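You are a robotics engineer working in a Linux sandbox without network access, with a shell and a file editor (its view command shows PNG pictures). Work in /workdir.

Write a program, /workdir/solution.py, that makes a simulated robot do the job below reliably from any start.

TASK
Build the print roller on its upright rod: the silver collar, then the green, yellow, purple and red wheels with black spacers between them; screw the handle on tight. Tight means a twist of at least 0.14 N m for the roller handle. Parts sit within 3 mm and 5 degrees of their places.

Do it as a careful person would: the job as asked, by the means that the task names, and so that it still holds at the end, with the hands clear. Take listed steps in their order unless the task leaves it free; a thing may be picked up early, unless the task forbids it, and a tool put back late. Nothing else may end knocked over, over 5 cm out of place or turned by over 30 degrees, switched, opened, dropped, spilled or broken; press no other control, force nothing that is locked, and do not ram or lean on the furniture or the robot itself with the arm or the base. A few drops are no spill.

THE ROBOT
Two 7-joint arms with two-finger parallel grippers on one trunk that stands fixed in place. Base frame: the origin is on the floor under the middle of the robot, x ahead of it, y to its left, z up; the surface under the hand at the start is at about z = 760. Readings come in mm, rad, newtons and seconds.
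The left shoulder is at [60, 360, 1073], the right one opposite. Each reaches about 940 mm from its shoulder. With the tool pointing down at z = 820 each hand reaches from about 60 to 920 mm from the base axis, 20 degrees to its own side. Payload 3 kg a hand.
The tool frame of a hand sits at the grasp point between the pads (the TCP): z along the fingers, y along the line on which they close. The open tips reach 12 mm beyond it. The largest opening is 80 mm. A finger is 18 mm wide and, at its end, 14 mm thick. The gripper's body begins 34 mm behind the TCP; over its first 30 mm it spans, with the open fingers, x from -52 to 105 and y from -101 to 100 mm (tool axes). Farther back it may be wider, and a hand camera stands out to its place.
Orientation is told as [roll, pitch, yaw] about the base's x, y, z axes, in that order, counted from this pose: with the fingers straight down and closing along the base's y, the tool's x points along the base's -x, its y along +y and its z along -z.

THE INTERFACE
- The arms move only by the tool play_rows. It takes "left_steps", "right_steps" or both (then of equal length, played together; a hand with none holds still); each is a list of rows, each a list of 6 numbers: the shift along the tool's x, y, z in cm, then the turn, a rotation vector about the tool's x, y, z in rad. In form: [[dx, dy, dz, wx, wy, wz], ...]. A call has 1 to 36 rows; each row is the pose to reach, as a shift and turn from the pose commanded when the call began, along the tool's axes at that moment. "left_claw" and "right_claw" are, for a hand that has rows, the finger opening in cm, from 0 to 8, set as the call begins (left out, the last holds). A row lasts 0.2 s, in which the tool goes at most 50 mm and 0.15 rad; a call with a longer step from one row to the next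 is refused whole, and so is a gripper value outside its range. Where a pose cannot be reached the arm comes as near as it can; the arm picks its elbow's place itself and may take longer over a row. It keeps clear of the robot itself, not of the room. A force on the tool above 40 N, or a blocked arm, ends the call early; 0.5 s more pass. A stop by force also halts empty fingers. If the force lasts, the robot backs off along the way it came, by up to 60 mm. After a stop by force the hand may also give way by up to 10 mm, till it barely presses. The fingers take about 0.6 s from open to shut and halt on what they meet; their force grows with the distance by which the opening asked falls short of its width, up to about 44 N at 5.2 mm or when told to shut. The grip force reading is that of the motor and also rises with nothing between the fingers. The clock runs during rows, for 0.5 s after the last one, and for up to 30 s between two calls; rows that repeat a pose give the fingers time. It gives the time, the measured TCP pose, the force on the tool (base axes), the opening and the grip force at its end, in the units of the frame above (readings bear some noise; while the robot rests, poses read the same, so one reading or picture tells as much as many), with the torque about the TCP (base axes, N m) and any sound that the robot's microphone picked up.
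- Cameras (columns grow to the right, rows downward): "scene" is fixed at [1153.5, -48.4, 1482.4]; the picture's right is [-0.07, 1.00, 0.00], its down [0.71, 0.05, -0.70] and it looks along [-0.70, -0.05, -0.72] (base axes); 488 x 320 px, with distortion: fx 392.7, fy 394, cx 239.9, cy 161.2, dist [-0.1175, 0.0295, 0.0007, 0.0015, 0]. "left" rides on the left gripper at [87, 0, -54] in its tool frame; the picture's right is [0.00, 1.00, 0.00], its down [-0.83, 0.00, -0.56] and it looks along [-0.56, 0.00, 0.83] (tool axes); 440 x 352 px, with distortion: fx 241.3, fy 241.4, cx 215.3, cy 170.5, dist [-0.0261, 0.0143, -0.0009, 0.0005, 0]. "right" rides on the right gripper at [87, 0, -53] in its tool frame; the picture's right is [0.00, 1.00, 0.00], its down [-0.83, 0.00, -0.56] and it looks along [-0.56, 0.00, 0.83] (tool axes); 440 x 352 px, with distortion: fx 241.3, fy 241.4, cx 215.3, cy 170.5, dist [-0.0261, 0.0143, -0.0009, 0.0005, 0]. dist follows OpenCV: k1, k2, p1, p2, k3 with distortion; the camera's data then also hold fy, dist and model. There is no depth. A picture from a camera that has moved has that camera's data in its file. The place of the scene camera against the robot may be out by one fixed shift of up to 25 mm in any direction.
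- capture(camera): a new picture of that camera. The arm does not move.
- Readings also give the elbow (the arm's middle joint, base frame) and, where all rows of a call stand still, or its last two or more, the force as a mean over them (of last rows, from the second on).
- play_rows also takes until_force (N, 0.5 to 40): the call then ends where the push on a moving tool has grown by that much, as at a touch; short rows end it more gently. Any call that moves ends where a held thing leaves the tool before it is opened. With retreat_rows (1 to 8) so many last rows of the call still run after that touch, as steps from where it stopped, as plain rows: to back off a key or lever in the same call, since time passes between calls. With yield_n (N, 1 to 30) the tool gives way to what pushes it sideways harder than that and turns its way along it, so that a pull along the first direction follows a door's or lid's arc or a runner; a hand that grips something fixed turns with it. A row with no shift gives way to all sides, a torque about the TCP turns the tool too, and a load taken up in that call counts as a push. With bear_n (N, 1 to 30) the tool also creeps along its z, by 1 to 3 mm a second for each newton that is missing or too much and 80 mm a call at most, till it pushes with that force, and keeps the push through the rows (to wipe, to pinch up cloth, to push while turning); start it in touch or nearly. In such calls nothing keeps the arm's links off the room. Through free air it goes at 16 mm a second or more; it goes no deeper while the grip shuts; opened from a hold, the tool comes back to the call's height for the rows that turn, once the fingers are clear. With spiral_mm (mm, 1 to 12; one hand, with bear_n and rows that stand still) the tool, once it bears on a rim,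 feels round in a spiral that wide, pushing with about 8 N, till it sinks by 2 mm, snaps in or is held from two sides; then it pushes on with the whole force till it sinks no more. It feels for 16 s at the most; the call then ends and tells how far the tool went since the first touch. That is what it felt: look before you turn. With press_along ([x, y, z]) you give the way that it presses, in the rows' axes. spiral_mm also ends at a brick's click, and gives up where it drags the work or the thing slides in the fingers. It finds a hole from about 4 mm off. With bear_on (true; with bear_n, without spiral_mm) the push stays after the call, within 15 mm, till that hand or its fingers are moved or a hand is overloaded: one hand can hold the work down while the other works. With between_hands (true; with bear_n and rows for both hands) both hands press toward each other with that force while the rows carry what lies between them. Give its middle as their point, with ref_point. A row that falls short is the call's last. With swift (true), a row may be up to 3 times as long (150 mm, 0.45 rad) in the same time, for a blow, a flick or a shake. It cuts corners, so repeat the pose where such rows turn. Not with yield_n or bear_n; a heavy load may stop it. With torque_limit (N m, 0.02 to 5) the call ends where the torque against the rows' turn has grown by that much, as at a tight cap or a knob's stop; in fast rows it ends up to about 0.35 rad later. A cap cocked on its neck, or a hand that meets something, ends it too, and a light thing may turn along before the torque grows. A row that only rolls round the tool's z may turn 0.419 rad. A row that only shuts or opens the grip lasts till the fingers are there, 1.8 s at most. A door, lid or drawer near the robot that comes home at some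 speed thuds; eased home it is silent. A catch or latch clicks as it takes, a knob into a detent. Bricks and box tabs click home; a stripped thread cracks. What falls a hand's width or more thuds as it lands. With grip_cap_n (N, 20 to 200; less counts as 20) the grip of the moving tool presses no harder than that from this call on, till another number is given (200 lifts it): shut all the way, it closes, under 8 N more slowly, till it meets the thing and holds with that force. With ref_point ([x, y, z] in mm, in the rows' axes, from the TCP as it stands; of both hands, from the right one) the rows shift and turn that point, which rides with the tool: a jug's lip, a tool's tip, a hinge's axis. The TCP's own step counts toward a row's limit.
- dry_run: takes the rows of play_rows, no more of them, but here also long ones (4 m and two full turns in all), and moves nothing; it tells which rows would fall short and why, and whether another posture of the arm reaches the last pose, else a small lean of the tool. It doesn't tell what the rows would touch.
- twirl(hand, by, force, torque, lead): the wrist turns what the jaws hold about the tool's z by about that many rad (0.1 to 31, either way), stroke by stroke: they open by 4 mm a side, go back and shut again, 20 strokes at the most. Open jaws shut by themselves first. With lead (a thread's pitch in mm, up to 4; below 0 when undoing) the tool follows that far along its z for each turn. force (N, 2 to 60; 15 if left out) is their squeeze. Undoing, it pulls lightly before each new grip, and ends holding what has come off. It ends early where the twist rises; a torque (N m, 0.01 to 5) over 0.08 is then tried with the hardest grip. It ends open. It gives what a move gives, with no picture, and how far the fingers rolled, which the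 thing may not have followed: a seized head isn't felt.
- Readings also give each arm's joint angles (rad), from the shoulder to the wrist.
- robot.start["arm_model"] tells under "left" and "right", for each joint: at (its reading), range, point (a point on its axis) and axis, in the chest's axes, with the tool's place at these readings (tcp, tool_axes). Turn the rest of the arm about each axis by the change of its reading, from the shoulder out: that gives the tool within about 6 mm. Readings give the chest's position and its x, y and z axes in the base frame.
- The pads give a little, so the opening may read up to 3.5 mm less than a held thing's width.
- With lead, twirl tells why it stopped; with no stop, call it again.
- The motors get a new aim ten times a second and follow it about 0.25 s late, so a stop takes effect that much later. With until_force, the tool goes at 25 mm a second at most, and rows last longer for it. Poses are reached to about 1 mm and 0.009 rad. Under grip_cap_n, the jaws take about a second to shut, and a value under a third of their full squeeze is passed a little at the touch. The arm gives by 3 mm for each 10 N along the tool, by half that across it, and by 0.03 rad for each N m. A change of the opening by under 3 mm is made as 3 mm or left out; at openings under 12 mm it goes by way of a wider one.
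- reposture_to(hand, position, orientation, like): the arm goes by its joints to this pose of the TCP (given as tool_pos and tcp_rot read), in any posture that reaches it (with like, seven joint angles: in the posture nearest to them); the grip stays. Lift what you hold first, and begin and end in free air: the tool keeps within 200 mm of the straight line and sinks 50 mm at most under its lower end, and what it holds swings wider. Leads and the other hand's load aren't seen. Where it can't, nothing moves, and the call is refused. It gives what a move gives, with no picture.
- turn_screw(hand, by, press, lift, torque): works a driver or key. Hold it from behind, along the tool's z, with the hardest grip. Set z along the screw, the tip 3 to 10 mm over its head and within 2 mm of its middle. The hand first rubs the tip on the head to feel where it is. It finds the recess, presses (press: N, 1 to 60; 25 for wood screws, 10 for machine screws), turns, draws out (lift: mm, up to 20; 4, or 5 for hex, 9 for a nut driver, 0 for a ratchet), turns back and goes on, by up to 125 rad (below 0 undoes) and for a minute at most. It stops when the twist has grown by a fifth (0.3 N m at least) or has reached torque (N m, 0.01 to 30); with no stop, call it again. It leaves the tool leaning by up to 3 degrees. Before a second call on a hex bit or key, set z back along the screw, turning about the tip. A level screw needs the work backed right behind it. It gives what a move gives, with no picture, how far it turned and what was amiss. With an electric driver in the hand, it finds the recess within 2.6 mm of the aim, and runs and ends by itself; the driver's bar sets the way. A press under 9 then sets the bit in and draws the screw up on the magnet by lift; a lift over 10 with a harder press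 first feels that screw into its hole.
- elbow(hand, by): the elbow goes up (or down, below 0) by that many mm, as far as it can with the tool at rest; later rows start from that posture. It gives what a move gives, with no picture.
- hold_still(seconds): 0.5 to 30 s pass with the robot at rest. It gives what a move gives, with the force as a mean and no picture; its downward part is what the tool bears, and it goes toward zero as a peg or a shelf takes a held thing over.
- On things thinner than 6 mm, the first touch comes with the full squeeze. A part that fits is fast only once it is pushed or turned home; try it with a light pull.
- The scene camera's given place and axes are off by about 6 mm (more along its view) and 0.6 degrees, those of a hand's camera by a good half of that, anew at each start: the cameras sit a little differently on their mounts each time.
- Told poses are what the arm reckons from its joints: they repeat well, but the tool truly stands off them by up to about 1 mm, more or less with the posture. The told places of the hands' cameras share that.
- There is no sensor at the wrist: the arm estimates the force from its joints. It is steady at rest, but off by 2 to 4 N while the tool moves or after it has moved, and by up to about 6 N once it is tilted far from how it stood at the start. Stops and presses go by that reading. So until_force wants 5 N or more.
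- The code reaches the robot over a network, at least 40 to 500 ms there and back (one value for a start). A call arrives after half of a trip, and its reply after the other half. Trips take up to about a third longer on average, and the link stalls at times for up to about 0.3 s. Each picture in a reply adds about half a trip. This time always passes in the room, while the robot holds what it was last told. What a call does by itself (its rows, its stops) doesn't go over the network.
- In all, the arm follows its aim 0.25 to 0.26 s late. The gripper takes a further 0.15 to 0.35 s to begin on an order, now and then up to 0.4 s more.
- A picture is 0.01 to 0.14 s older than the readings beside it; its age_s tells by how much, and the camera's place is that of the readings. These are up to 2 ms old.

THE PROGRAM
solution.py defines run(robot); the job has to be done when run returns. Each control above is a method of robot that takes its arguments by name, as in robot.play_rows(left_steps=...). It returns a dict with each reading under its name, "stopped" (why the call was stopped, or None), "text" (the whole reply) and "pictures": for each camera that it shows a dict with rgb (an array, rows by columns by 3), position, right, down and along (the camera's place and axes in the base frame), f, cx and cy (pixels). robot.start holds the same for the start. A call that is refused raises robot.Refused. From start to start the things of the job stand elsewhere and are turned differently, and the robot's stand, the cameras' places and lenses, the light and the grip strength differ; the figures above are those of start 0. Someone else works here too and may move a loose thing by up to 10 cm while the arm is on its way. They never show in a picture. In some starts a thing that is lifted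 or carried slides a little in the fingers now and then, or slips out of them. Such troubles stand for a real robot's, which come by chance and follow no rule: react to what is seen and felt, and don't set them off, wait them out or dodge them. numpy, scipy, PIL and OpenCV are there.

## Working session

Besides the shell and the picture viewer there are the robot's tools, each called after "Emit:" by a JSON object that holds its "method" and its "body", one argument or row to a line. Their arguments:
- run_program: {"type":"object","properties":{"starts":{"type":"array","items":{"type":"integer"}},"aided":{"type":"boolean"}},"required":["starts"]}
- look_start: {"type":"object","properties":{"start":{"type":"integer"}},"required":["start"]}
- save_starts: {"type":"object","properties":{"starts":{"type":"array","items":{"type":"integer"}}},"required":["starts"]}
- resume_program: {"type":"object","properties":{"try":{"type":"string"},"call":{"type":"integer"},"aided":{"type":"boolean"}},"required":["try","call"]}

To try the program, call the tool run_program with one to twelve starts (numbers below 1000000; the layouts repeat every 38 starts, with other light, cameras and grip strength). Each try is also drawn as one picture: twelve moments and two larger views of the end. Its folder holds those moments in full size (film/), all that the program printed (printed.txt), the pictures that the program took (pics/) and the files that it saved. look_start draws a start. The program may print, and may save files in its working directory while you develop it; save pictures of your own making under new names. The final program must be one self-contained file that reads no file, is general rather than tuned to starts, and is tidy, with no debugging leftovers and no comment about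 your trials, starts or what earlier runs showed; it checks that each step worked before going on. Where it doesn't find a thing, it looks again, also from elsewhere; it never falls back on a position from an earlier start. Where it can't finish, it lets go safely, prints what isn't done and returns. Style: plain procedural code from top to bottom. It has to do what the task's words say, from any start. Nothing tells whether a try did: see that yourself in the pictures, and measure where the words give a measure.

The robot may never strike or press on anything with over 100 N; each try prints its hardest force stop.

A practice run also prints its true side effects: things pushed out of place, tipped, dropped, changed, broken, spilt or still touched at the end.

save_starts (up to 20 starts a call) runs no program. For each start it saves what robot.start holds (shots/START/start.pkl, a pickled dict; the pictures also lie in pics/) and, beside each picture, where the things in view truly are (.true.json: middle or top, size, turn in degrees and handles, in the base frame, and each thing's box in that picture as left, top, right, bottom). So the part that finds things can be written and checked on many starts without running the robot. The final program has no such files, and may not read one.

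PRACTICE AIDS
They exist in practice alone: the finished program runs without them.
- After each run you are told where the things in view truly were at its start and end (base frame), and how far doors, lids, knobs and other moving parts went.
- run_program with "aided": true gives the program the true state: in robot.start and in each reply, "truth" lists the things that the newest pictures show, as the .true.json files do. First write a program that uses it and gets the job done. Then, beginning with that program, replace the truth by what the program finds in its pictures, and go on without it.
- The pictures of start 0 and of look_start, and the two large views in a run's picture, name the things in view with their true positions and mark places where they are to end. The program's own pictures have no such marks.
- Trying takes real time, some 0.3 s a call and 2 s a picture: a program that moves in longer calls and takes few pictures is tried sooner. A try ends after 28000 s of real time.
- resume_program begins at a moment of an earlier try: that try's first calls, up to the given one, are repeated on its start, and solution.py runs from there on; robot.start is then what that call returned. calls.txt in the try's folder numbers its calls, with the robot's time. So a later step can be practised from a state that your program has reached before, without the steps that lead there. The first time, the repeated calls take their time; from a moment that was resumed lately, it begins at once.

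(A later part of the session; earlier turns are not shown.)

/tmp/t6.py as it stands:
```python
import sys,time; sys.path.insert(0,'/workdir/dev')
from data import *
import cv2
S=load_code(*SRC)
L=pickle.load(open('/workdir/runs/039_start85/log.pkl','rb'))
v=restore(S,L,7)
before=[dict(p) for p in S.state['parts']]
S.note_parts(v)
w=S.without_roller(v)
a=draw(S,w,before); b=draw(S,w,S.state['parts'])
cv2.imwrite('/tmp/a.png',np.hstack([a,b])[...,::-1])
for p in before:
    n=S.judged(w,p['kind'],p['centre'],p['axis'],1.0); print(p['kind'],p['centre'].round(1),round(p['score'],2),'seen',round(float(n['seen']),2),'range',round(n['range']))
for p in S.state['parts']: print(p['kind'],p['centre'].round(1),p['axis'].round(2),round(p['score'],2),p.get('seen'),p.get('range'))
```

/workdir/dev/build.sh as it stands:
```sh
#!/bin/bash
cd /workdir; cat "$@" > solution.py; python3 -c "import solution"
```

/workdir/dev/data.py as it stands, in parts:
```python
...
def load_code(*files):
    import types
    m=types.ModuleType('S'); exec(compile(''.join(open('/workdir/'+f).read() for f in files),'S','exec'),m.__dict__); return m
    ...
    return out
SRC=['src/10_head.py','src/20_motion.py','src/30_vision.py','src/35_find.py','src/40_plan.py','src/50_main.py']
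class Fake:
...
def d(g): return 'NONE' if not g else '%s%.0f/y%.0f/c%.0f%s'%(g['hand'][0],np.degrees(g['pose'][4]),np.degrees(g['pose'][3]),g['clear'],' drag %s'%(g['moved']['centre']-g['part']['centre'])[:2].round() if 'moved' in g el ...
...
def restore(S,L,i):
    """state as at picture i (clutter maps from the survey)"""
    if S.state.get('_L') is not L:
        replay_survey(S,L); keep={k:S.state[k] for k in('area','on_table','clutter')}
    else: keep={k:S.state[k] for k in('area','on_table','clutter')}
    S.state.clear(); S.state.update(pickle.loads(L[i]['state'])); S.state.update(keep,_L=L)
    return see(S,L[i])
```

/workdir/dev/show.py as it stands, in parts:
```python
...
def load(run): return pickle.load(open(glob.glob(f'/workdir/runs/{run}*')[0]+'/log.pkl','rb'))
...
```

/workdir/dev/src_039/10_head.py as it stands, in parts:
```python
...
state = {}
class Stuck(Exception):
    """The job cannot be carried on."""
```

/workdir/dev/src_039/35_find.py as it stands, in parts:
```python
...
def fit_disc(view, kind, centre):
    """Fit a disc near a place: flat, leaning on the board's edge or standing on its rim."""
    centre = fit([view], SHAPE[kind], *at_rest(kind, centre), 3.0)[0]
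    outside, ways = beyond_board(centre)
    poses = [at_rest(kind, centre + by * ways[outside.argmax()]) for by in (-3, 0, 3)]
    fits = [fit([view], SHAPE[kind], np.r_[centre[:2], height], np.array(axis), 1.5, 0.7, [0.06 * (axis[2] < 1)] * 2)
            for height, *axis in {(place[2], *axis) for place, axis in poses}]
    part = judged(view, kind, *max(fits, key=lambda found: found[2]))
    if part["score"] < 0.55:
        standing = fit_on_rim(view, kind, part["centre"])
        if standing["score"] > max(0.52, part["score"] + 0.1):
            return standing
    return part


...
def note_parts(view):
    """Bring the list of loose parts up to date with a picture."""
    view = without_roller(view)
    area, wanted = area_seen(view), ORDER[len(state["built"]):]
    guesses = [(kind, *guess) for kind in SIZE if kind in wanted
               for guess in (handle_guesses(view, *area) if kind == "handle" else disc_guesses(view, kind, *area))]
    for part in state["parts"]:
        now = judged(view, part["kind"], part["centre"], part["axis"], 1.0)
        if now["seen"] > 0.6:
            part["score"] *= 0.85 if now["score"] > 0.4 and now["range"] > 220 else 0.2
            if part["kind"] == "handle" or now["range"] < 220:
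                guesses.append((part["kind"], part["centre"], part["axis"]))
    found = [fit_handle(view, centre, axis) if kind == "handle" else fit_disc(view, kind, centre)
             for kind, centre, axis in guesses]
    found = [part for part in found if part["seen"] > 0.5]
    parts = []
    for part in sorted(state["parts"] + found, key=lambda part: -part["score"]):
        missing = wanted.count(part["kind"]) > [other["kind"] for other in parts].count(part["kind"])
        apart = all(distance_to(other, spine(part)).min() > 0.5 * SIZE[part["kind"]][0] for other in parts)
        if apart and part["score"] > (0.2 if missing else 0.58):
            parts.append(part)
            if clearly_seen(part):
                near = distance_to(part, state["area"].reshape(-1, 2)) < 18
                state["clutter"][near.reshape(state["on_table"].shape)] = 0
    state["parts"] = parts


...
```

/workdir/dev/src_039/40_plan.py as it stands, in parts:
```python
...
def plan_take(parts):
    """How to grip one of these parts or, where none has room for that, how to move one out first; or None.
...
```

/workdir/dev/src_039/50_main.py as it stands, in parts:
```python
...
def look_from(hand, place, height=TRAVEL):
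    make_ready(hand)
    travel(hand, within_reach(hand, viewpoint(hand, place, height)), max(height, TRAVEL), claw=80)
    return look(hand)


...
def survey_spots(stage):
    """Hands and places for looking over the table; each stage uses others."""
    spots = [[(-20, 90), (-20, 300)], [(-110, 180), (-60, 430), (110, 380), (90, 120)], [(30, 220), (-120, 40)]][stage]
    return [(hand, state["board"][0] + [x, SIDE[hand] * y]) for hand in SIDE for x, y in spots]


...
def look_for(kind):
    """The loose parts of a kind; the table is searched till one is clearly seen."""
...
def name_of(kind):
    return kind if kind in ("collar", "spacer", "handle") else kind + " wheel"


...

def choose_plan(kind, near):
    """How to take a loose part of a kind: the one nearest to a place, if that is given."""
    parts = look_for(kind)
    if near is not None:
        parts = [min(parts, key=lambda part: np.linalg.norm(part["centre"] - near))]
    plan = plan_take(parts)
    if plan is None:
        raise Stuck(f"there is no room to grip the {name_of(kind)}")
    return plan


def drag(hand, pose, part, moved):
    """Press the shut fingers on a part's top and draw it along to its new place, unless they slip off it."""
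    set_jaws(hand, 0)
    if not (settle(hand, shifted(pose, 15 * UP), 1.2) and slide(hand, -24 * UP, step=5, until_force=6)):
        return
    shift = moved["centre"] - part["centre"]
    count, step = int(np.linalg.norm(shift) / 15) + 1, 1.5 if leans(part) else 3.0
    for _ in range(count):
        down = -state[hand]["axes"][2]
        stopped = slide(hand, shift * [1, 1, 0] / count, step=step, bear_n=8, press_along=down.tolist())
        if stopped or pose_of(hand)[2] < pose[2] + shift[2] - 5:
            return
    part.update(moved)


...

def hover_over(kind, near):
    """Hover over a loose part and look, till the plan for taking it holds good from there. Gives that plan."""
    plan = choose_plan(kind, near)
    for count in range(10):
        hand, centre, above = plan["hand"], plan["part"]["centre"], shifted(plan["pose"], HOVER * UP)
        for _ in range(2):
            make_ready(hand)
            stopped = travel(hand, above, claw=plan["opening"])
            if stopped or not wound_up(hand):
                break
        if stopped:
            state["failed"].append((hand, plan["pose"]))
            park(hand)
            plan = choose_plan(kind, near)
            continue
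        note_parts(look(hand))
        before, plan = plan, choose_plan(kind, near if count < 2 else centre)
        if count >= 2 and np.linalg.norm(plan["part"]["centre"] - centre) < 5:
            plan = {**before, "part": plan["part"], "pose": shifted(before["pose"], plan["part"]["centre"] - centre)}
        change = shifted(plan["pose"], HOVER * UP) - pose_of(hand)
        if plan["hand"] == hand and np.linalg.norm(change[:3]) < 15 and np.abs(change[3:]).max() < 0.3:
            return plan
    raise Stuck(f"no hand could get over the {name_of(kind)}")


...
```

```bash
cd /workdir; python3 - <<'E'
import re
p='src/35_find.py'; s=open(p).read()
s=s.replace('''    """Fit a disc near a place: flat, leaning on the board's edge or standing on its rim."""
''','''    """Fit a disc near a place: flat, leaning on the board's edge or, if it is in full view, standing on its rim."""
''')
s=s.replace('''        if standing["score"] > max(0.52, part["score"] + 0.1):''','''        if standing["seen"] > 0.8 and standing["score"] > max(0.52, part["score"] + 0.1):''')
open(p,'w').write(s)
p='src/50_main.py'; s=open(p).read()
old=s[s.index('def choose_plan'):s.index('def drag(')]
new='''def choose_plan(kind, near):
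    """How to take a loose part of a kind: the one nearest to a place, if that is given.

    Where there seems to be no room for that, the table is looked over again.
    """
    for spot in [*survey_spots(0), None]:
        parts = look_for(kind)
        if near is not None:
            parts = [min(parts, key=lambda part: np.linalg.norm(part["centre"] - near))]
        plan = plan_take(parts)
        if plan:
            return plan
        if spot:
            note_parts(look_from(*spot))
    raise Stuck(f"there is no room to grip the {name_of(kind)}")


'''
s=s.replace(old,new); open(p,'w').write(s)
E
python3 /tmp/t6.py | tail -9
cat > /tmp/t8.py <<'E'
import sys,time; sys.path.insert(0,'/workdir/dev')
from data import *
S=load_code(*SRC)
for run in sys.argv[1:]:
    L=pickle.load(open(f'/workdir/runs/{run}/log.pkl','rb'))
    v=restore(S,L,7); S.note_parts(v); S.state['failed']=[]
    p=min(S.state['parts'],key=lambda p:np.linalg.norm(p['centre']-[698,47,771])); c0=p['centre'].copy()
    print(run,c0.round(1),p['axis'].round(2),'rod',S.state['rod'].round(1))
    for sh in [(0,0),(2,0),(-2,0),(0,2),(0,-2),(-2,2)]:
        p['centre']=c0+[*sh,0]; t=time.time(); g=S.plan_take([p]); print('  ',sh,d(g),'%.0fs'%(time.time()-t),flush=True)
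E
timeout 500 python3 /tmp/t8.py 039_start85 037_start47 035_start123 035_start161; for r in 029_start47 030_start47 030_start85 035_start123 035_start161 037_start47; do echo $r; grep -n -A12 -m1 '^DRAG' runs/$r/dbg.txt | cut -c1-10 >/dev/null; grep -E 'drag<|^DRAG' runs/$r/dbg.txt | cut -c1-200 | head -12; done
```

```text
green [ 644.3 -149.   779. ] [0. 0. 1.] 0.87 1.0 348.1384850630837
collar [ 572.8 -145.8  774. ] [0. 0. 1.] 0.84 1.0 342.97355214871095
spacer [698.1  46.8 770.9] [0.48 0.06 0.88] 0.74 1.0 163.93983109089848
spacer [ 645.4 -226.2  774. ] [0. 0. 1.] 0.74 1.0 338.7837630177571
spacer [533.6 150.1 774. ] [0. 0. 1.] 0.71 1.0 381.3628200896794
purple [644.2 -59.9 779.1] [0. 0. 1.] 0.69 1.0 164.95879219576443
yellow [637.7 250.4 779. ] [0. 0. 1.] 0.65 0.88058037 443.7290796528672
handle [ 515.8 -200.3  783.2] [0.25 0.97 0.02] 0.56 1.0 323.42226654810196
red [615.1 136.1 779. ] [0. 0. 1.] 0.2 0.79910713 200.14527361154956
039_start85 [698.1  46.8 770.9] [0.48 0.06 0.88] rod [645.3  49.6 972. ]
   (0, 0) l30/y36/c3 drag [19. 78.] 17s
   (2, 0) l30/y36/c3 drag [19. 78.] 17s
   (-2, 0) l30/y44/c4 drag [40. 69.] 26s
   (0, 2) l30/y36/c4 drag [19. 78.] 17s
   (0, -2) l30/y44/c4 drag [40. 69.] 19s
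   (-2, 2) l30/y36/c3 drag [19. 78.] 15s
037_start47 [697.9  48.2 772.8] [0.63 0.   0.78] rod [645.1  50.3 972. ]
   (0, 0) l40/y68/c4 drag [40. 69.] 18s
   (2, 0) l40/y68/c4 drag [40. 69.] 16s
   (-2, 0) l40/y68/c4 drag [40. 69.] 17s
   (0, 2) l40/y68/c4 drag [40. 69.] 18s
   (0, -2) l40/y68/c4 drag [40. 69.] 18s
   (-2, 2) l40/y68/c4 drag [40. 69.] 16s
035_start123 [698.9  47.5 770.5] [0.44 0.03 0.9 ] rod [645.5  49.4 972. ]
   (0, 0) l40/y68/c4 drag [40. 69.] 15s
   (2, 0) l40/y68/c4 drag [40. 69.] 15s
   (-2, 0) l40/y68/c4 drag [40. 69.] 16s
   (0, 2) l30/y60/c4 drag [40. 69.] 16s
   (0, -2) l40/y68/c4 drag [40. 69.] 14s
   (-2, 2) l30/y60/c4 drag [40. 69.] 14s
035_start161 [698.9  47.9 770.5] [ 0.42 -0.01  0.91] rod [645.   49.4 972. ]
   (0, 0) l40/y68/c4 drag [40. 69.] 24s
   (2, 0) l40/y68/c4 drag [40. 69.] 22s
   (-2, 0) l40/y68/c4 drag [40. 69.] 22s
   (0, 2) l30/y60/c4 drag [40. 69.] 21s
   (0, -2) l40/y68/c4 drag [40. 69.] 21s
   (-2, 2) l30/y60/c4 drag [40. 69.] 24s
029_start47
030_start47
DRAG to [736.8, 116.8, 765.0] spacer left [710.85, 43.82, 790.66, 1.19, 0.7] clear 3.4 score 0.82 [0.52, 0.0, 0.86] err [-2.2, -0.5, 0.4] tilt 31
DRAG to [739.4, 116.9, 765.0] spacer left [712.9, 44.04, 789.98, 1.19, 0.7] clear 3.6 score 0.69 [0.42, 0.03, 0.91] err [0.4, -0.4, -0.5] tilt 31
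  #26 t100 l set_jaws<drag<take [710.6, 43.4, 835.6] [0.0, 0.7, 1.18] F [-2.3, 0.8, -0.5] Tz 0.1 -0.09 gap 0.0  
  #27 t101 l settle<drag<take [713.0, 44.2, 805.3] [-0.0, 0.7, 1.19] F [-1.7, 0.5, -1.4] Tz 0.16 -0.04 gap 0.0  
  #28 t103 l slide<drag<take [712.5, 44.0, 789.3] [-0.0, 0.69, 1.19] F [-0.6, 3.5, -1.5] Tz 0.0 -0.07 gap 0.0 STOP stopped in row 5 (left hand): the force on the tool changed by as much as was asked; 
  #29 t105 l slide<drag<take [719.0, 53.1, 788.0] [-0.0, 0.7, 1.19] F [-4.9, -4.7, 6.8] Tz -0.05 -0.08 gap 0.0  
  #30 t107 l slide<drag<take [725.4, 63.8, 788.1] [-0.0, 0.7, 1.18] F [-5.0, -6.1, 9.0] Tz 0.11 -0.06 gap 0.0  
  #31 t109 l slide<drag<take [732.9, 79.2, 785.2] [-0.0, 0.7, 1.19] F [-3.8, 0.4, -1.8] Tz 0.12 -0.17 gap 0.0  
  #32 t110 l slide<drag<take [740.0, 88.9, 775.7] [-0.01, 0.7, 1.18] F [-5.2, -4.3, 8.1] Tz 0.16 -0.17 gap 0.0  
DRAG to [739.4, 116.9, 765.0] spacer left [709.82, 38.97, 789.89, 0.91, 0.52] clear 3.7 score 0.69 [0.42, 0.03, 0.91] err [0.4, -0.4, -0.5] tilt 31
DRAG to [747.9, 136.5, 765.0] spacer left [706.98, 65.65, 784.91, 1.05, 0.52] clear 3.7 score 0.70 [0.0, 0.0, 1.0] err [-0.1, 0.2, 0.0] tilt 0
DRAG to [746.7, 137.0, 765.0] spacer left [705.84, 66.12, 785.0, 1.05, 0.52] clear 3.7 score 0.76 [0.0, 0.0, 1.0] err [-1.3, 0.7, 0.1] tilt 0
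030_start85
DRAG to [736.8, 117.8, 765.0] spacer left [710.75, 44.75, 790.68, 1.19, 0.7] clear 3.5 score 0.79 [0.5, -0.02, 0.87] err [-2.2, 0.6, 0.4] tilt 31
DRAG to [738.2, 115.7, 765.0] spacer left [708.8, 37.7, 790.01, 0.91, 0.52] clear 3.7 score 0.70 [0.45, 0.01, 0.89] err [-0.8, -1.5, -0.4] tilt 31
  #26 t100 l set_jaws<drag<take [710.2, 44.4, 835.5] [0.0, 0.7, 1.19] F [0.9, -1.7, -0.1] Tz -0.05 -0.01 gap 0.0  
  #27 t102 l settle<drag<take [709.3, 38.1, 805.2] [0.0, 0.52, 0.9] F [1.0, 0.7, -0.1] Tz 0.14 -0.07 gap 0.0  
  #28 t103 l slide<drag<take [708.8, 37.6, 791.4] [0.0, 0.52, 0.9] F [2.2, 0.5, 1.1] Tz 0.01 -0.03 gap 0.0 STOP stopped in row 5 (left hand): the force on the tool changed by as much as was asked; the
  #29 t105 l slide<drag<take [715.6, 47.3, 787.6] [-0.0, 0.53, 0.9] F [-0.6, -3.6, 8.2] Tz 0.02 -0.01 gap 0.0  
  #30 t107 l slide<drag<take [722.2, 58.7, 787.5] [-0.0, 0.53, 0.9] F [-0.8, -3.7, 6.4] Tz -0.16 -0.02 gap 0.0  
  #31 t108 l slide<drag<take [729.1, 69.9, 787.2] [-0.0, 0.53, 0.9] F [-1.1, -2.5, 6.2] Tz 0.13 -0.02 gap 0.0  
  #32 t110 l slide<drag<take [735.5, 80.5, 787.3] [-0.0, 0.53, 0.9] F [-1.2, -5.4, 8.1] Tz 0.01 -0.02 gap 0.0  
  #33 t112 l slide<drag<take [742.8, 94.8, 783.1] [-0.0, 0.52, 0.9] F [2.0, -2.3, 4.5] Tz 0.06 -0.01 gap 0.0  
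  #34 t114 l slide<drag<take [749.3, 107.0, 778.2] [0.0, 0.52, 0.91] F [2.3, -1.3, 3.1] Tz 0.03 0.0 gap 0.0  
DRAG to [738.2, 115.7, 765.0] spacer left [708.8, 37.7, 790.01, 0.91, 0.52] clear 3.7 score 0.70 [0.45, 0.01, 0.89] err [-0.8, -1.5, -0.4] tilt 31
035_start123
DRAG to [738.8, 116.7, 765.0] spacer left [710.57, 40.01, 790.01, 1.05, 0.52] clear 3.7 score 0.72 [0.45, 0.04, 0.89] err [-0.2, -0.6, -0.4] tilt 31
DRAG to [738.9, 116.7, 765.0] spacer left [712.54, 43.83, 789.99, 1.19, 0.7] clear 3.6 score 0.73 [0.44, 0.03, 0.9] err [-0.1, -0.6, -0.5] tilt 31
  #25 t97 l set_jaws<drag<take [709.3, 39.4, 834.4] [0.0, 0.53, 1.04] F [-0.7, 0.5, -0.2] Tz 0.09 -0.27 gap 0.0  
  #26 t98 l settle<drag<take [712.5, 44.1, 805.5] [-0.0, 0.7, 1.18] F [0.1, 1.8, 0.4] Tz 0.11 -0.23 gap 0.0  
  #27 t100 l slide<drag<take [713.6, 44.8, 788.2] [-0.0, 0.69, 1.18] F [-1.2, -0.5, 2.0] Tz 0.23 -0.19 gap 0.0 STOP stopped in row 5 (left hand): the force on the tool changed by as much as was asked;
  #28 t102 l slide<drag<take [719.3, 53.0, 788.1] [-0.0, 0.7, 1.18] F [-4.4, -4.8, 9.4] Tz 0.19 -0.16 gap 0.0  
  #29 t103 l slide<drag<take [726.3, 67.3, 783.8] [-0.0, 0.69, 1.18] F [-1.2, -1.0, -1.3] Tz 0.19 -0.2 gap 0.0  
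  #30 t105 l slide<drag<take [732.7, 77.1, 775.3] [-0.01, 0.7, 1.18] F [-4.7, -3.3, 8.2] Tz 0.15 -0.21 gap 0.0  
DRAG to [738.9, 116.7, 765.0] spacer left [709.46, 38.76, 789.91, 0.91, 0.52] clear 3.7 score 0.73 [0.44, 0.03, 0.9] err [-0.1, -0.6, -0.5] tilt 31
DRAG to [736.1, 123.8, 765.0] spacer left [715.67, 44.72, 784.91, 0.91, 0.52] clear 3.7 score 0.83 [0.0, 0.0, 1.0] err [-0.2, 0.1, 0.0] tilt 0
  #34 t124 l set_jaws<drag<take [709.3, 38.4, 835.3] [0.0, 0.53, 0.91] F [1.2, 1.9, -0.1] Tz 0.01 -0.1 gap 0.0  
  #35 t125 l settle<drag<take [715.5, 44.9, 800.4] [0.0, 0.52, 0.91] F [-2.5, 0.7, -2.5] Tz 0.12 -0.11 gap 0.0  
035_start161
DRAG to [739.9, 118.3, 765.0] spacer left [713.73, 45.19, 790.25, 1.19, 0.7] clear 3.6 score 0.78 [0.48, -0.02, 0.88] err [0.9, 1.0, -0.1] tilt 31
DRAG to [738.9, 117.2, 765.0] spacer left [712.41, 44.07, 789.86, 1.19, 0.7] clear 3.6 score 0.74 [0.42, -0.02, 0.91] err [-0.1, -0.1, -0.7] tilt 31
  #26 t106 l set_jaws<drag<take [714.3, 45.4, 834.8] [-0.0, 0.7, 1.19] F [-0.4, -0.6, 1.5] Tz -0.03 -0.02 gap 0.0  
  #27 t108 l settle<drag<take [713.8, 44.2, 806.6] [-0.0, 0.69, 1.19] F [0.4, 0.4, 0.6] Tz 0.06 0.0 gap 0.0  
  #28 t109 l settle<drag<take [711.3, 44.1, 803.1] [0.0, 0.7, 1.19] F [0.5, -0.8, 0.2] Tz -0.08 0.04 gap 0.0  
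  #29 t110 l settle<drag<take [712.8, 44.2, 805.4] [0.0, 0.7, 1.19] F [-0.6, -0.2, 1.3] Tz -0.14 0.04 gap 0.0  
  #30 t112 l slide<drag<take [713.2, 44.8, 788.6] [0.0, 0.7, 1.19] F [1.6, 1.1, 2.6] Tz 0.1 0.02 gap 0.0 STOP stopped in row 5 (left hand): the force on the tool changed by as much as was asked; the c
  #31 t114 l slide<drag<take [718.8, 52.9, 788.2] [0.0, 0.7, 1.18] F [-1.8, -1.9, 9.1] Tz 0.04 0.04 gap 0.0  
  #32 t116 l slide<drag<take [725.3, 64.1, 788.3] [0.0, 0.7, 1.18] F [-3.2, -3.5, 10.1] Tz -0.06 0.03 gap 0.0  
  #33 t118 l slide<drag<take [732.6, 78.4, 784.5] [0.0, 0.7, 1.18] F [0.2, -0.1, 1.3] Tz 0.08 0.04 gap 0.0  
  #34 t120 l slide<drag<take [739.5, 90.1, 776.4] [0.0, 0.69, 1.18] F [-0.8, -2.4, 3.4] Tz -0.05 0.04 gap 0.0  
DRAG to [738.9, 117.2, 765.0] spacer left [709.33, 39.01, 789.77, 0.91, 0.52] clear 3.7 score 0.74 [0.42, -0.02, 0.91] err [-0.1, -0.1, -0.7] tilt 31
037_start47
DRAG to [737.1, 116.5, 765.0] spacer left [710.99, 43.54, 790.34, 1.19, 0.7] clear 3.6 score 0.71 [0.5, 0.01, 0.87] err [-1.9, -0.8, 0.0] tilt 31
DRAG to [738.0, 117.5, 765.0] spacer left [712.52, 44.5, 791.63, 1.19, 0.7] clear 3.8 score 0.70 [0.63, 0.0, 0.78] err [-1.0, 0.2, 1.8] tilt 31
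  #26 t101 l set_jaws<drag<take [711.1, 42.2, 835.1] [-0.0, 0.7, 1.18] F [-2.0, 0.5, -0.1] Tz 0.05 -0.15 gap 0.0  
  #27 t102 l settle<drag<take [712.9, 44.1, 807.1] [-0.0, 0.7, 1.18] F [-2.0, 1.3, 0.0] Tz -0.03 -0.18 gap 0.0  
  #28 t104 l slide<drag<take [713.7, 45.4, 788.1] [0.0, 0.7, 1.18] F [-2.1, 0.7, -0.1] Tz 0.19 -0.14 gap 0.0 STOP stopped in row 5 (left hand): the force on the tool changed by as much as was asked; t
  #29 t106 l slide<drag<take [718.5, 51.8, 787.9] [-0.0, 0.71, 1.18] F [-6.6, -6.2, 8.6] Tz 0.22 -0.13 gap 0.0  
  #30 t109 l slide<drag<take [724.9, 63.7, 788.1] [0.0, 0.71, 1.18] F [-7.4, -5.9, 8.9] Tz 0.27 -0.14 gap 0.0  
  #31 t112 l slide<drag<take [731.7, 75.4, 788.1] [0.0, 0.71, 1.18] F [-6.5, -6.2, 9.3] Tz 0.3 -0.14 gap 0.0  
  #32 t114 l slide<drag<take [738.5, 87.0, 788.3] [0.0, 0.71, 1.18] F [-6.0, -4.9, 8.1] Tz 0.17 -0.13 gap 0.0  
  #33 t117 l slide<drag<take [747.1, 100.7, 776.2] [-0.01, 0.7, 1.18] F [-4.3, -2.3, 8.4] Tz 0.05 -0.16 gap 0.0  
DRAG to [738.0, 117.5, 765.0] spacer left [709.44, 39.43, 791.55, 0.91, 0.52] clear 3.6 score 0.70 [0.63, 0.0, 0.78] err [-1.0, 0.2, 1.8] tilt 31
DRAG to [710.1, 163.9, 765.0] spacer left [712.19, 82.27, 784.87, 1.19, 0.52] clear 3.3 score 0.77 [0.0, 0.0, 1.0] err [-0.1, -0.1, -0.0] tilt 0
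```

```bash
cd /workdir; python3 - <<'E'
p='src/35_find.py'; s=open(p).read()
old='''            part["score"] *= 0.85 if now["score"] > 0.4 and now["range"] > 220 else 0.2
            if part["kind"] == "handle" or now["range"] < 220:
'''
new='''            close = now["range"] < 220
            part["score"] = min(part["score"] * (0.85 if now["score"] > 0.4 else 0.2), 0.25 if close else 1.0)
            if part["kind"] == "handle" or close:
'''
assert old in s
s=s.replace(old,new)
s=s.replace('''    """Bring the list of loose parts up to date with a picture."""
''','''    """Bring the list of loose parts up to date with a picture.

    A part noted before loses most of its score if its colour is gone, and yields to any fair fit from close by.
    """
''')
open(p,'w').write(s)
E
python3 /tmp/t6.py | tail -9
cat > /tmp/t9.py <<'E'
import sys,time,os; sys.path.insert(0,'/workdir/dev')
from data import *
N=load_code(*SRC); O=load_code(*[f.replace('src/','dev/src_039/') for f in SRC])
for run in sys.argv[1:]:
    L=pickle.load(open(f'/workdir/runs/{run}/log.pkl','rb')); n=0; low=0
    for i,l in enumerate(L):
        if not l['tag'].startswith('hover_over'): continue
        R=[]
        for S in (O,N):
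            v=restore(S,L,i); S.RANDOM=np.random.default_rng(i); S.note_parts(v); R.append(S.state['parts'])
        n+=1
        f=lambda P:{(p['kind'],*p['centre'].round().tolist(),round(float(p['score']),2)) for p in P}
        if f(R[0])!=f(R[1]): print(run,i,'old',f(R[0])-f(R[1]),'new',f(R[1])-f(R[0]),flush=True)
    print(run,n,'hover pictures',flush=True)
E
(timeout 540 python3 /tmp/t9.py 039_start57 037_start30 035_start128 035_start42 > /tmp/o1.txt 2>&1 &) ; timeout 540 python3 /tmp/t9.py 039_start98 037_start47 037_start35 035_start99; sleep 15; cat /tmp/o1.txt
```

```text
green [ 644.3 -149.   779. ] [0. 0. 1.] 0.87 1.0 348.1384850630837
collar [ 572.8 -145.8  774. ] [0. 0. 1.] 0.84 1.0 342.97355214871095
spacer [698.1  46.8 770.9] [0.48 0.06 0.88] 0.74 1.0 163.93983109089848
spacer [ 645.4 -226.2  774. ] [0. 0. 1.] 0.74 1.0 338.7837630177571
spacer [533.6 150.1 774. ] [0. 0. 1.] 0.71 1.0 381.3628200896794
purple [644.2 -59.9 779.1] [0. 0. 1.] 0.69 1.0 164.95879219576443
yellow [637.7 250.4 779. ] [0. 0. 1.] 0.65 0.88058037 443.7290796528672
handle [ 515.8 -200.3  783.2] [0.25 0.97 0.02] 0.56 1.0 323.42226654810196
red [614.4 140.4 779. ] [0. 0. 1.] 0.25 1.0 375.721112923119
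039_start98 15 hover pictures
037_start47 16 hover pictures
037_start35 11 hover pictures
035_start99 11 hover pictures
039_start57 13 hover pictures
037_start30 12 hover pictures
035_start128 9 old set() new {('spacer', 749.0, 118.0, 774.0, 0.25)}
035_start128 18 hover pictures
```

```bash
cd /workdir; cat /tmp/o1.txt | tail -2; awk 'length>120' src/*.py; cp -r src dev/src_040; dev/build.sh src/*.py dev/shim.py
```

```text
035_start128 18 hover pictures
035_start42 13 hover pictures
```

Emit:
{"method": "run_program", "body": {
  "starts": [85,9,123,161],
  "aided": true
}}

```text
start 85: the program ran to its end; ended at 863 s after 346 calls; force stops 0; side effects: none; picture: runs/040_start85/film.png
truly, at the start (base frame, mm): collar middle [573.0, -148.0, 774.0], turned -169.0 degrees; print wheel middle [645.0, -150.0, 779.0], turned -90.0 degrees; spacer ring middle [535.0, 149.0, 774.0], turned 22.0 degrees; print wheel middle [640.0, 250.0, 779.0], turned -90.0 degrees; spacer ring middle [645.0, -228.0, 774.0], turned 31.0 degrees; print wheel middle [645.0, -60.0, 779.0], turned -90.0 degrees; spacer ring middle [699.0, 48.0, 771.0], turned 150.0 degrees; print wheel middle [616.0, 139.0, 779.0], turned 34.0 degrees; roller handle middle [518.0, -199.0, 784.0], turned 77.0 degrees; roller rod middle [645.0, 50.0, 870.0], turned -90.0 degrees; roller work board middle [575.0, 50.0, 782.0], turned -90.0 degrees; bottle cap middle [770.0, 250.0, 766.0], turned -90.0 degrees; spare mixing cup middle [810.0, -255.0, 775.0], turned -50.0 degrees; fine liner brush middle [821.0, -390.0, 770.0], turned 0.0 degrees; round paintbrush middle [822.0, -350.0, 771.0], turned 0.0 degrees; sponge middle [780.0, -510.0, 776.0]
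truly, at the end (base frame, mm): print wheel middle [645.0, 50.0, 859.0], turned -105.0 degrees; print wheel middle [645.0, 50.0, 889.0], turned -124.0 degrees; print wheel middle [645.0, 50.0, 919.0], turned -123.0 degrees; print wheel middle [645.0, 50.0, 949.0], turned 14.0 degrees; roller handle middle [645.0, 50.0, 995.0], turned 62.0 degrees; sponge middle [780.0, -510.0, 776.0]; blank drawing sheet middle [795.0, 435.0, 760.0], its own corners [[714.0, 535.0, 760.0], [729.0, 325.0, 760.0], [876.0, 335.0, 760.0], [861.0, 545.0, 760.0]], 100% lying open
truly, parts that move: pen drawer slides from 0 (shut) to 320 (open) mm: 0 at the start, 0 to 0 on the way, 0 at the end
Done: the roller is built and its handle is tightened to about 0.37 N m.
real 2297 s, cpu 200 s, 61 pictures

start 9: the program ran to its end; ended at 552 s after 181 calls; force stops 0; side effects: none; picture: runs/040_start9/film.png
truly, at the start (base frame, mm): collar middle [573.0, -148.0, 774.0], turned -169.0 degrees; print wheel middle [645.0, -150.0, 779.0], turned -90.0 degrees; spacer ring middle [535.0, 149.0, 774.0], turned 22.0 degrees; print wheel middle [640.0, 250.0, 779.0], turned -90.0 degrees; spacer ring middle [645.0, -228.0, 774.0], turned 31.0 degrees; print wheel middle [645.0, -60.0, 779.0], turned -90.0 degrees; spacer ring middle [699.0, 48.0, 771.0], turned 150.0 degrees; print wheel middle [616.0, 139.0, 779.0], turned 34.0 degrees; roller handle middle [518.0, -199.0, 784.0], turned 77.0 degrees; roller rod middle [645.0, 50.0, 870.0], turned -90.0 degrees; roller work board middle [575.0, 50.0, 782.0], turned -90.0 degrees; bottle cap middle [770.0, 250.0, 766.0], turned -90.0 degrees
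truly, at the end (base frame, mm): print wheel middle [645.0, 50.0, 859.0], turned 68.0 degrees; print wheel middle [645.0, 50.0, 889.0], turned -105.0 degrees; print wheel middle [645.0, 50.0, 919.0], turned -103.0 degrees; spacer ring middle [700.0, 52.0, 774.0], turned 95.0 degrees; print wheel middle [616.0, 139.0, 779.0], turned 34.0 degrees; roller handle middle [597.0, -217.0, 782.0], turned 170.0 degrees; sponge middle [780.0, -510.0, 776.0]
Stopped: there is no room to grip the spacer. Not done: put on the spacer, put on the red wheel, put on the handle, screw the handle tight.
real 812 s, cpu 285 s, 43 pictures

start 123: the program ran to its end; ended at 814 s after 337 calls; force stops 0; side effects: none; picture: runs/040_start123/film.png
truly, at the start (base frame, mm): collar middle [573.0, -148.0, 774.0], turned -169.0 degrees; print wheel middle [645.0, -150.0, 779.0], turned -90.0 degrees; spacer ring middle [535.0, 149.0, 774.0], turned 22.0 degrees; print wheel middle [640.0, 250.0, 779.0], turned -90.0 degrees; spacer ring middle [645.0, -228.0, 774.0], turned 31.0 degrees; print wheel middle [645.0, -60.0, 779.0], turned -90.0 degrees; spacer ring middle [699.0, 48.0, 771.0], turned 150.0 degrees; print wheel middle [616.0, 139.0, 779.0], turned 34.0 degrees; roller handle middle [518.0, -200.0, 784.0], turned 77.0 degrees; roller rod middle [645.0, 50.0, 870.0], turned -90.0 degrees; roller work board middle [575.0, 50.0, 782.0], turned -90.0 degrees; spare mixing cup middle [810.0, -255.0, 775.0], turned -50.0 degrees; round paintbrush middle [822.0, -350.0, 771.0], turned 0.0 degrees; fine liner brush middle [820.0, -390.0, 770.0], turned 0.0 degrees
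truly, at the end (base frame, mm): print wheel middle [645.0, 50.0, 859.0], turned -105.0 degrees; print wheel middle [644.0, 50.0, 889.0], turned -133.0 degrees; print wheel middle [644.0, 50.0, 919.0], turned -120.0 degrees; print wheel middle [645.0, 50.0, 949.0], turned 18.0 degrees; roller handle middle [645.0, 50.0, 995.0], turned 71.0 degrees; sponge middle [780.0, -510.0, 776.0]
Done: the roller is built and its handle is tightened to about 0.46 N m.
real 2122 s, cpu 152 s, 61 pictures

start 161: the program ran to its end; ended at 971 s after 343 calls; force stops 0; side effects: none; picture: runs/040_start161/film.png
truly, at the start (base frame, mm): collar middle [573.0, -148.0, 774.0], turned -169.0 degrees; print wheel middle [645.0, -150.0, 779.0], turned -90.0 degrees; spacer ring middle [535.0, 149.0, 774.0], turned 22.0 degrees; print wheel middle [640.0, 250.0, 779.0], turned -90.0 degrees; spacer ring middle [645.0, -228.0, 774.0], turned 31.0 degrees; print wheel middle [645.0, -60.0, 779.0], turned -90.0 degrees; spacer ring middle [699.0, 48.0, 771.0], turned 150.0 degrees; print wheel middle [616.0, 139.0, 779.0], turned 34.0 degrees; roller handle middle [518.0, -200.0, 784.0], turned 77.0 degrees; roller rod middle [645.0, 50.0, 870.0], turned -90.0 degrees; roller work board middle [575.0, 50.0, 782.0], turned -90.0 degrees; spare mixing cup middle [810.0, -255.0, 775.0], turned -50.0 degrees; round paintbrush middle [822.0, -350.0, 771.0], turned 0.0 degrees; fine liner brush middle [820.0, -390.0, 770.0], turned 0.0 degrees; wide flat paintbrush middle [763.0, -70.0, 794.0], turned 65.0 degrees; brush rest middle [875.0, -370.0, 770.0], turned -90.0 degrees
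truly, at the end (base frame, mm): print wheel middle [644.0, 50.0, 859.0], turned 13.0 degrees; print wheel middle [644.0, 50.0, 889.0], turned -159.0 degrees; print wheel middle [644.0, 50.0, 919.0], turned -148.0 degrees; print wheel middle [644.0, 50.0, 949.0], turned -11.0 degrees; roller handle middle [644.0, 50.0, 995.0], turned 144.0 degrees; sponge middle [780.0, -510.0, 776.0]
Done: the roller is built and its handle is tightened to about 0.27 N m.
real 2626 s, cpu 265 s, 58 pictures
```

```bash
cd /workdir; cp dev/final_036.py solution.py; for s in 85 9 123 161; do echo == $s; grep -E '^(DRAG|NUDGE|EXC|SHORT)|STOP' runs/040_start$s/dbg.txt | grep -v 'as much as was asked' | grep -v 'torque' | cut -c1-170 | head -14; done
```

```text
== 85
DRAG to [736.3, 119.1, 765.0] spacer left [708.41, 42.32, 790.55, 1.05, 0.52] clear 3.6 score 0.76 [0.51, 0.01, 0.86] err [-2.7, 1.8, 0.4] tilt 31
DRAG to [738.6, 116.0, 765.0] spacer left [712.25, 43.17, 790.0, 1.19, 0.7] clear 3.5 score 0.73 [0.45, 0.03, 0.89] err [-0.4, -1.3, -0.5] tilt 31
DRAG to [738.6, 116.0, 765.0] spacer left [709.17, 38.1, 789.91, 0.91, 0.52] clear 3.7 score 0.73 [0.45, 0.03, 0.89] err [-0.4, -1.3, -0.5] tilt 31
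DRAG to [770.7, 138.4, 765.0] spacer left [713.44, 83.64, 785.01, 1.19, 0.7] clear 4.3 score 0.75 [0.0, 0.0, 1.0] err [-0.9, -2.1, 0.0] tilt 0
DRAG to [770.4, 139.1, 765.0] spacer left [712.16, 81.9, 784.9, 1.19, 0.52] clear 4.8 score 0.85 [0.0, 0.0, 1.0] err [-1.2, -1.4, 0.0] tilt 0
  #57 t219 l go_over<set_down<clear_the_way [565.1, 233.2, 1057.0] [0.0, 0.14, -2.16] F [0.1, -2.3, 0.1] Tz -0.06 -0.2 gap 0.0 STOP stopped in row 18 (left hand): the hel
  #119 t347 l put_on_rod<add [560.3, 115.2, 1016.9] [-0.01, 0.52, 2.96] F [-2.2, 0.2, -0.9] Tz 0.08 -0.04 gap 0.0 STOP stopped in row 7 (left hand): the held thing left t
== 9
DRAG to [738.8, 116.3, 765.0] spacer left [712.88, 43.26, 790.91, 1.19, 0.7] clear 3.7 score 0.74 [0.53, -0.0, 0.85] err [-0.2, -1.0, 0.7] tilt 31
DRAG to [738.5, 117.6, 765.0] spacer left [713.19, 44.47, 791.67, 1.19, 0.7] clear 3.8 score 0.67 [0.65, -0.02, 0.76] err [-0.5, 0.3, 1.9] tilt 31
DRAG to [738.5, 117.6, 765.0] spacer left [710.1, 39.41, 791.59, 0.91, 0.52] clear 3.6 score 0.67 [0.65, -0.02, 0.76] err [-0.5, 0.3, 1.9] tilt 31
  #51 t244 l go_over<set_down<clear_the_way [508.2, 221.4, 977.6] [-0.0, 0.54, 3.09] F [0.6, 1.1, 2.4] Tz 0.08 0.16 gap 0.0 STOP stopped in row 13 (left hand): the held t
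EXC Traceback (most recent call last):
== 123
DRAG to [738.9, 116.6, 765.0] spacer left [710.62, 40.01, 790.02, 1.05, 0.52] clear 3.7 score 0.72 [0.45, 0.04, 0.89] err [-0.1, -0.6, -0.3] tilt 31
DRAG to [738.8, 117.2, 765.0] spacer left [712.44, 44.31, 790.0, 1.19, 0.7] clear 3.5 score 0.75 [0.45, 0.03, 0.89] err [-0.2, -0.1, -0.4] tilt 31
  #197 t443 l put_on_rod<add [604.1, 88.1, 1024.0] [0.0, 0.53, 2.84] F [-0.6, -1.4, 0.5] Tz 0.04 0.09 gap 0.0 STOP stopped in row 8 (left hand): the held thing left the t
== 161
DRAG to [736.3, 118.0, 765.0] spacer left [710.44, 44.96, 790.83, 1.19, 0.7] clear 3.7 score 0.83 [0.53, -0.0, 0.85] err [-2.7, 0.7, 0.6] tilt 31
DRAG to [739.3, 117.1, 765.0] spacer left [712.89, 44.12, 789.82, 1.19, 0.7] clear 3.5 score 0.75 [0.43, 0.0, 0.9] err [0.3, -0.2, -0.7] tilt 31
DRAG to [739.3, 117.1, 765.0] spacer left [709.81, 39.06, 789.74, 0.91, 0.52] clear 3.7 score 0.75 [0.43, 0.0, 0.9] err [0.3, -0.2, -0.7] tilt 31
DRAG to [745.6, 123.5, 765.0] spacer left [715.72, 45.32, 789.22, 0.91, 0.52] clear 3.7 score 0.78 [0.36, -0.01, 0.93] err [0.6, 0.2, -0.3] tilt 21
DRAG to [745.6, 123.5, 765.0] spacer left [717.82, 47.96, 789.22, 1.19, 0.52] clear 4.3 score 0.78 [0.36, -0.01, 0.93] err [0.6, 0.2, -0.3] tilt 21
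DRAG to [748.9, 129.4, 765.0] spacer left [708.0, 58.56, 784.87, 1.05, 0.52] clear 3.7 score 0.81 [0.0, 0.0, 1.0] err [-0.1, 0.1, -0.0] tilt 0
DRAG to [749.0, 129.0, 765.0] spacer left [708.09, 58.21, 784.83, 1.05, 0.52] clear 3.7 score 0.84 [0.0, 0.0, 1.0] err [-0.0, -0.2, -0.1] tilt 0
DRAG to [675.7, -302.8, 765.0] spacer right [651.96, -229.51, 792.62, 3.0, 0.21] clear 3.3 score 0.67 [0.0, 0.0, 1.0] err [0.7, -0.6, 0.0] tilt 0
DRAG to [675.4, -302.0, 765.0] spacer right [651.7, -227.87, 792.54, 3.14, 0.21] clear 3.2 score 0.73 [0.0, 0.0, 1.0] err [0.4, 0.1, -0.1] tilt 0
```

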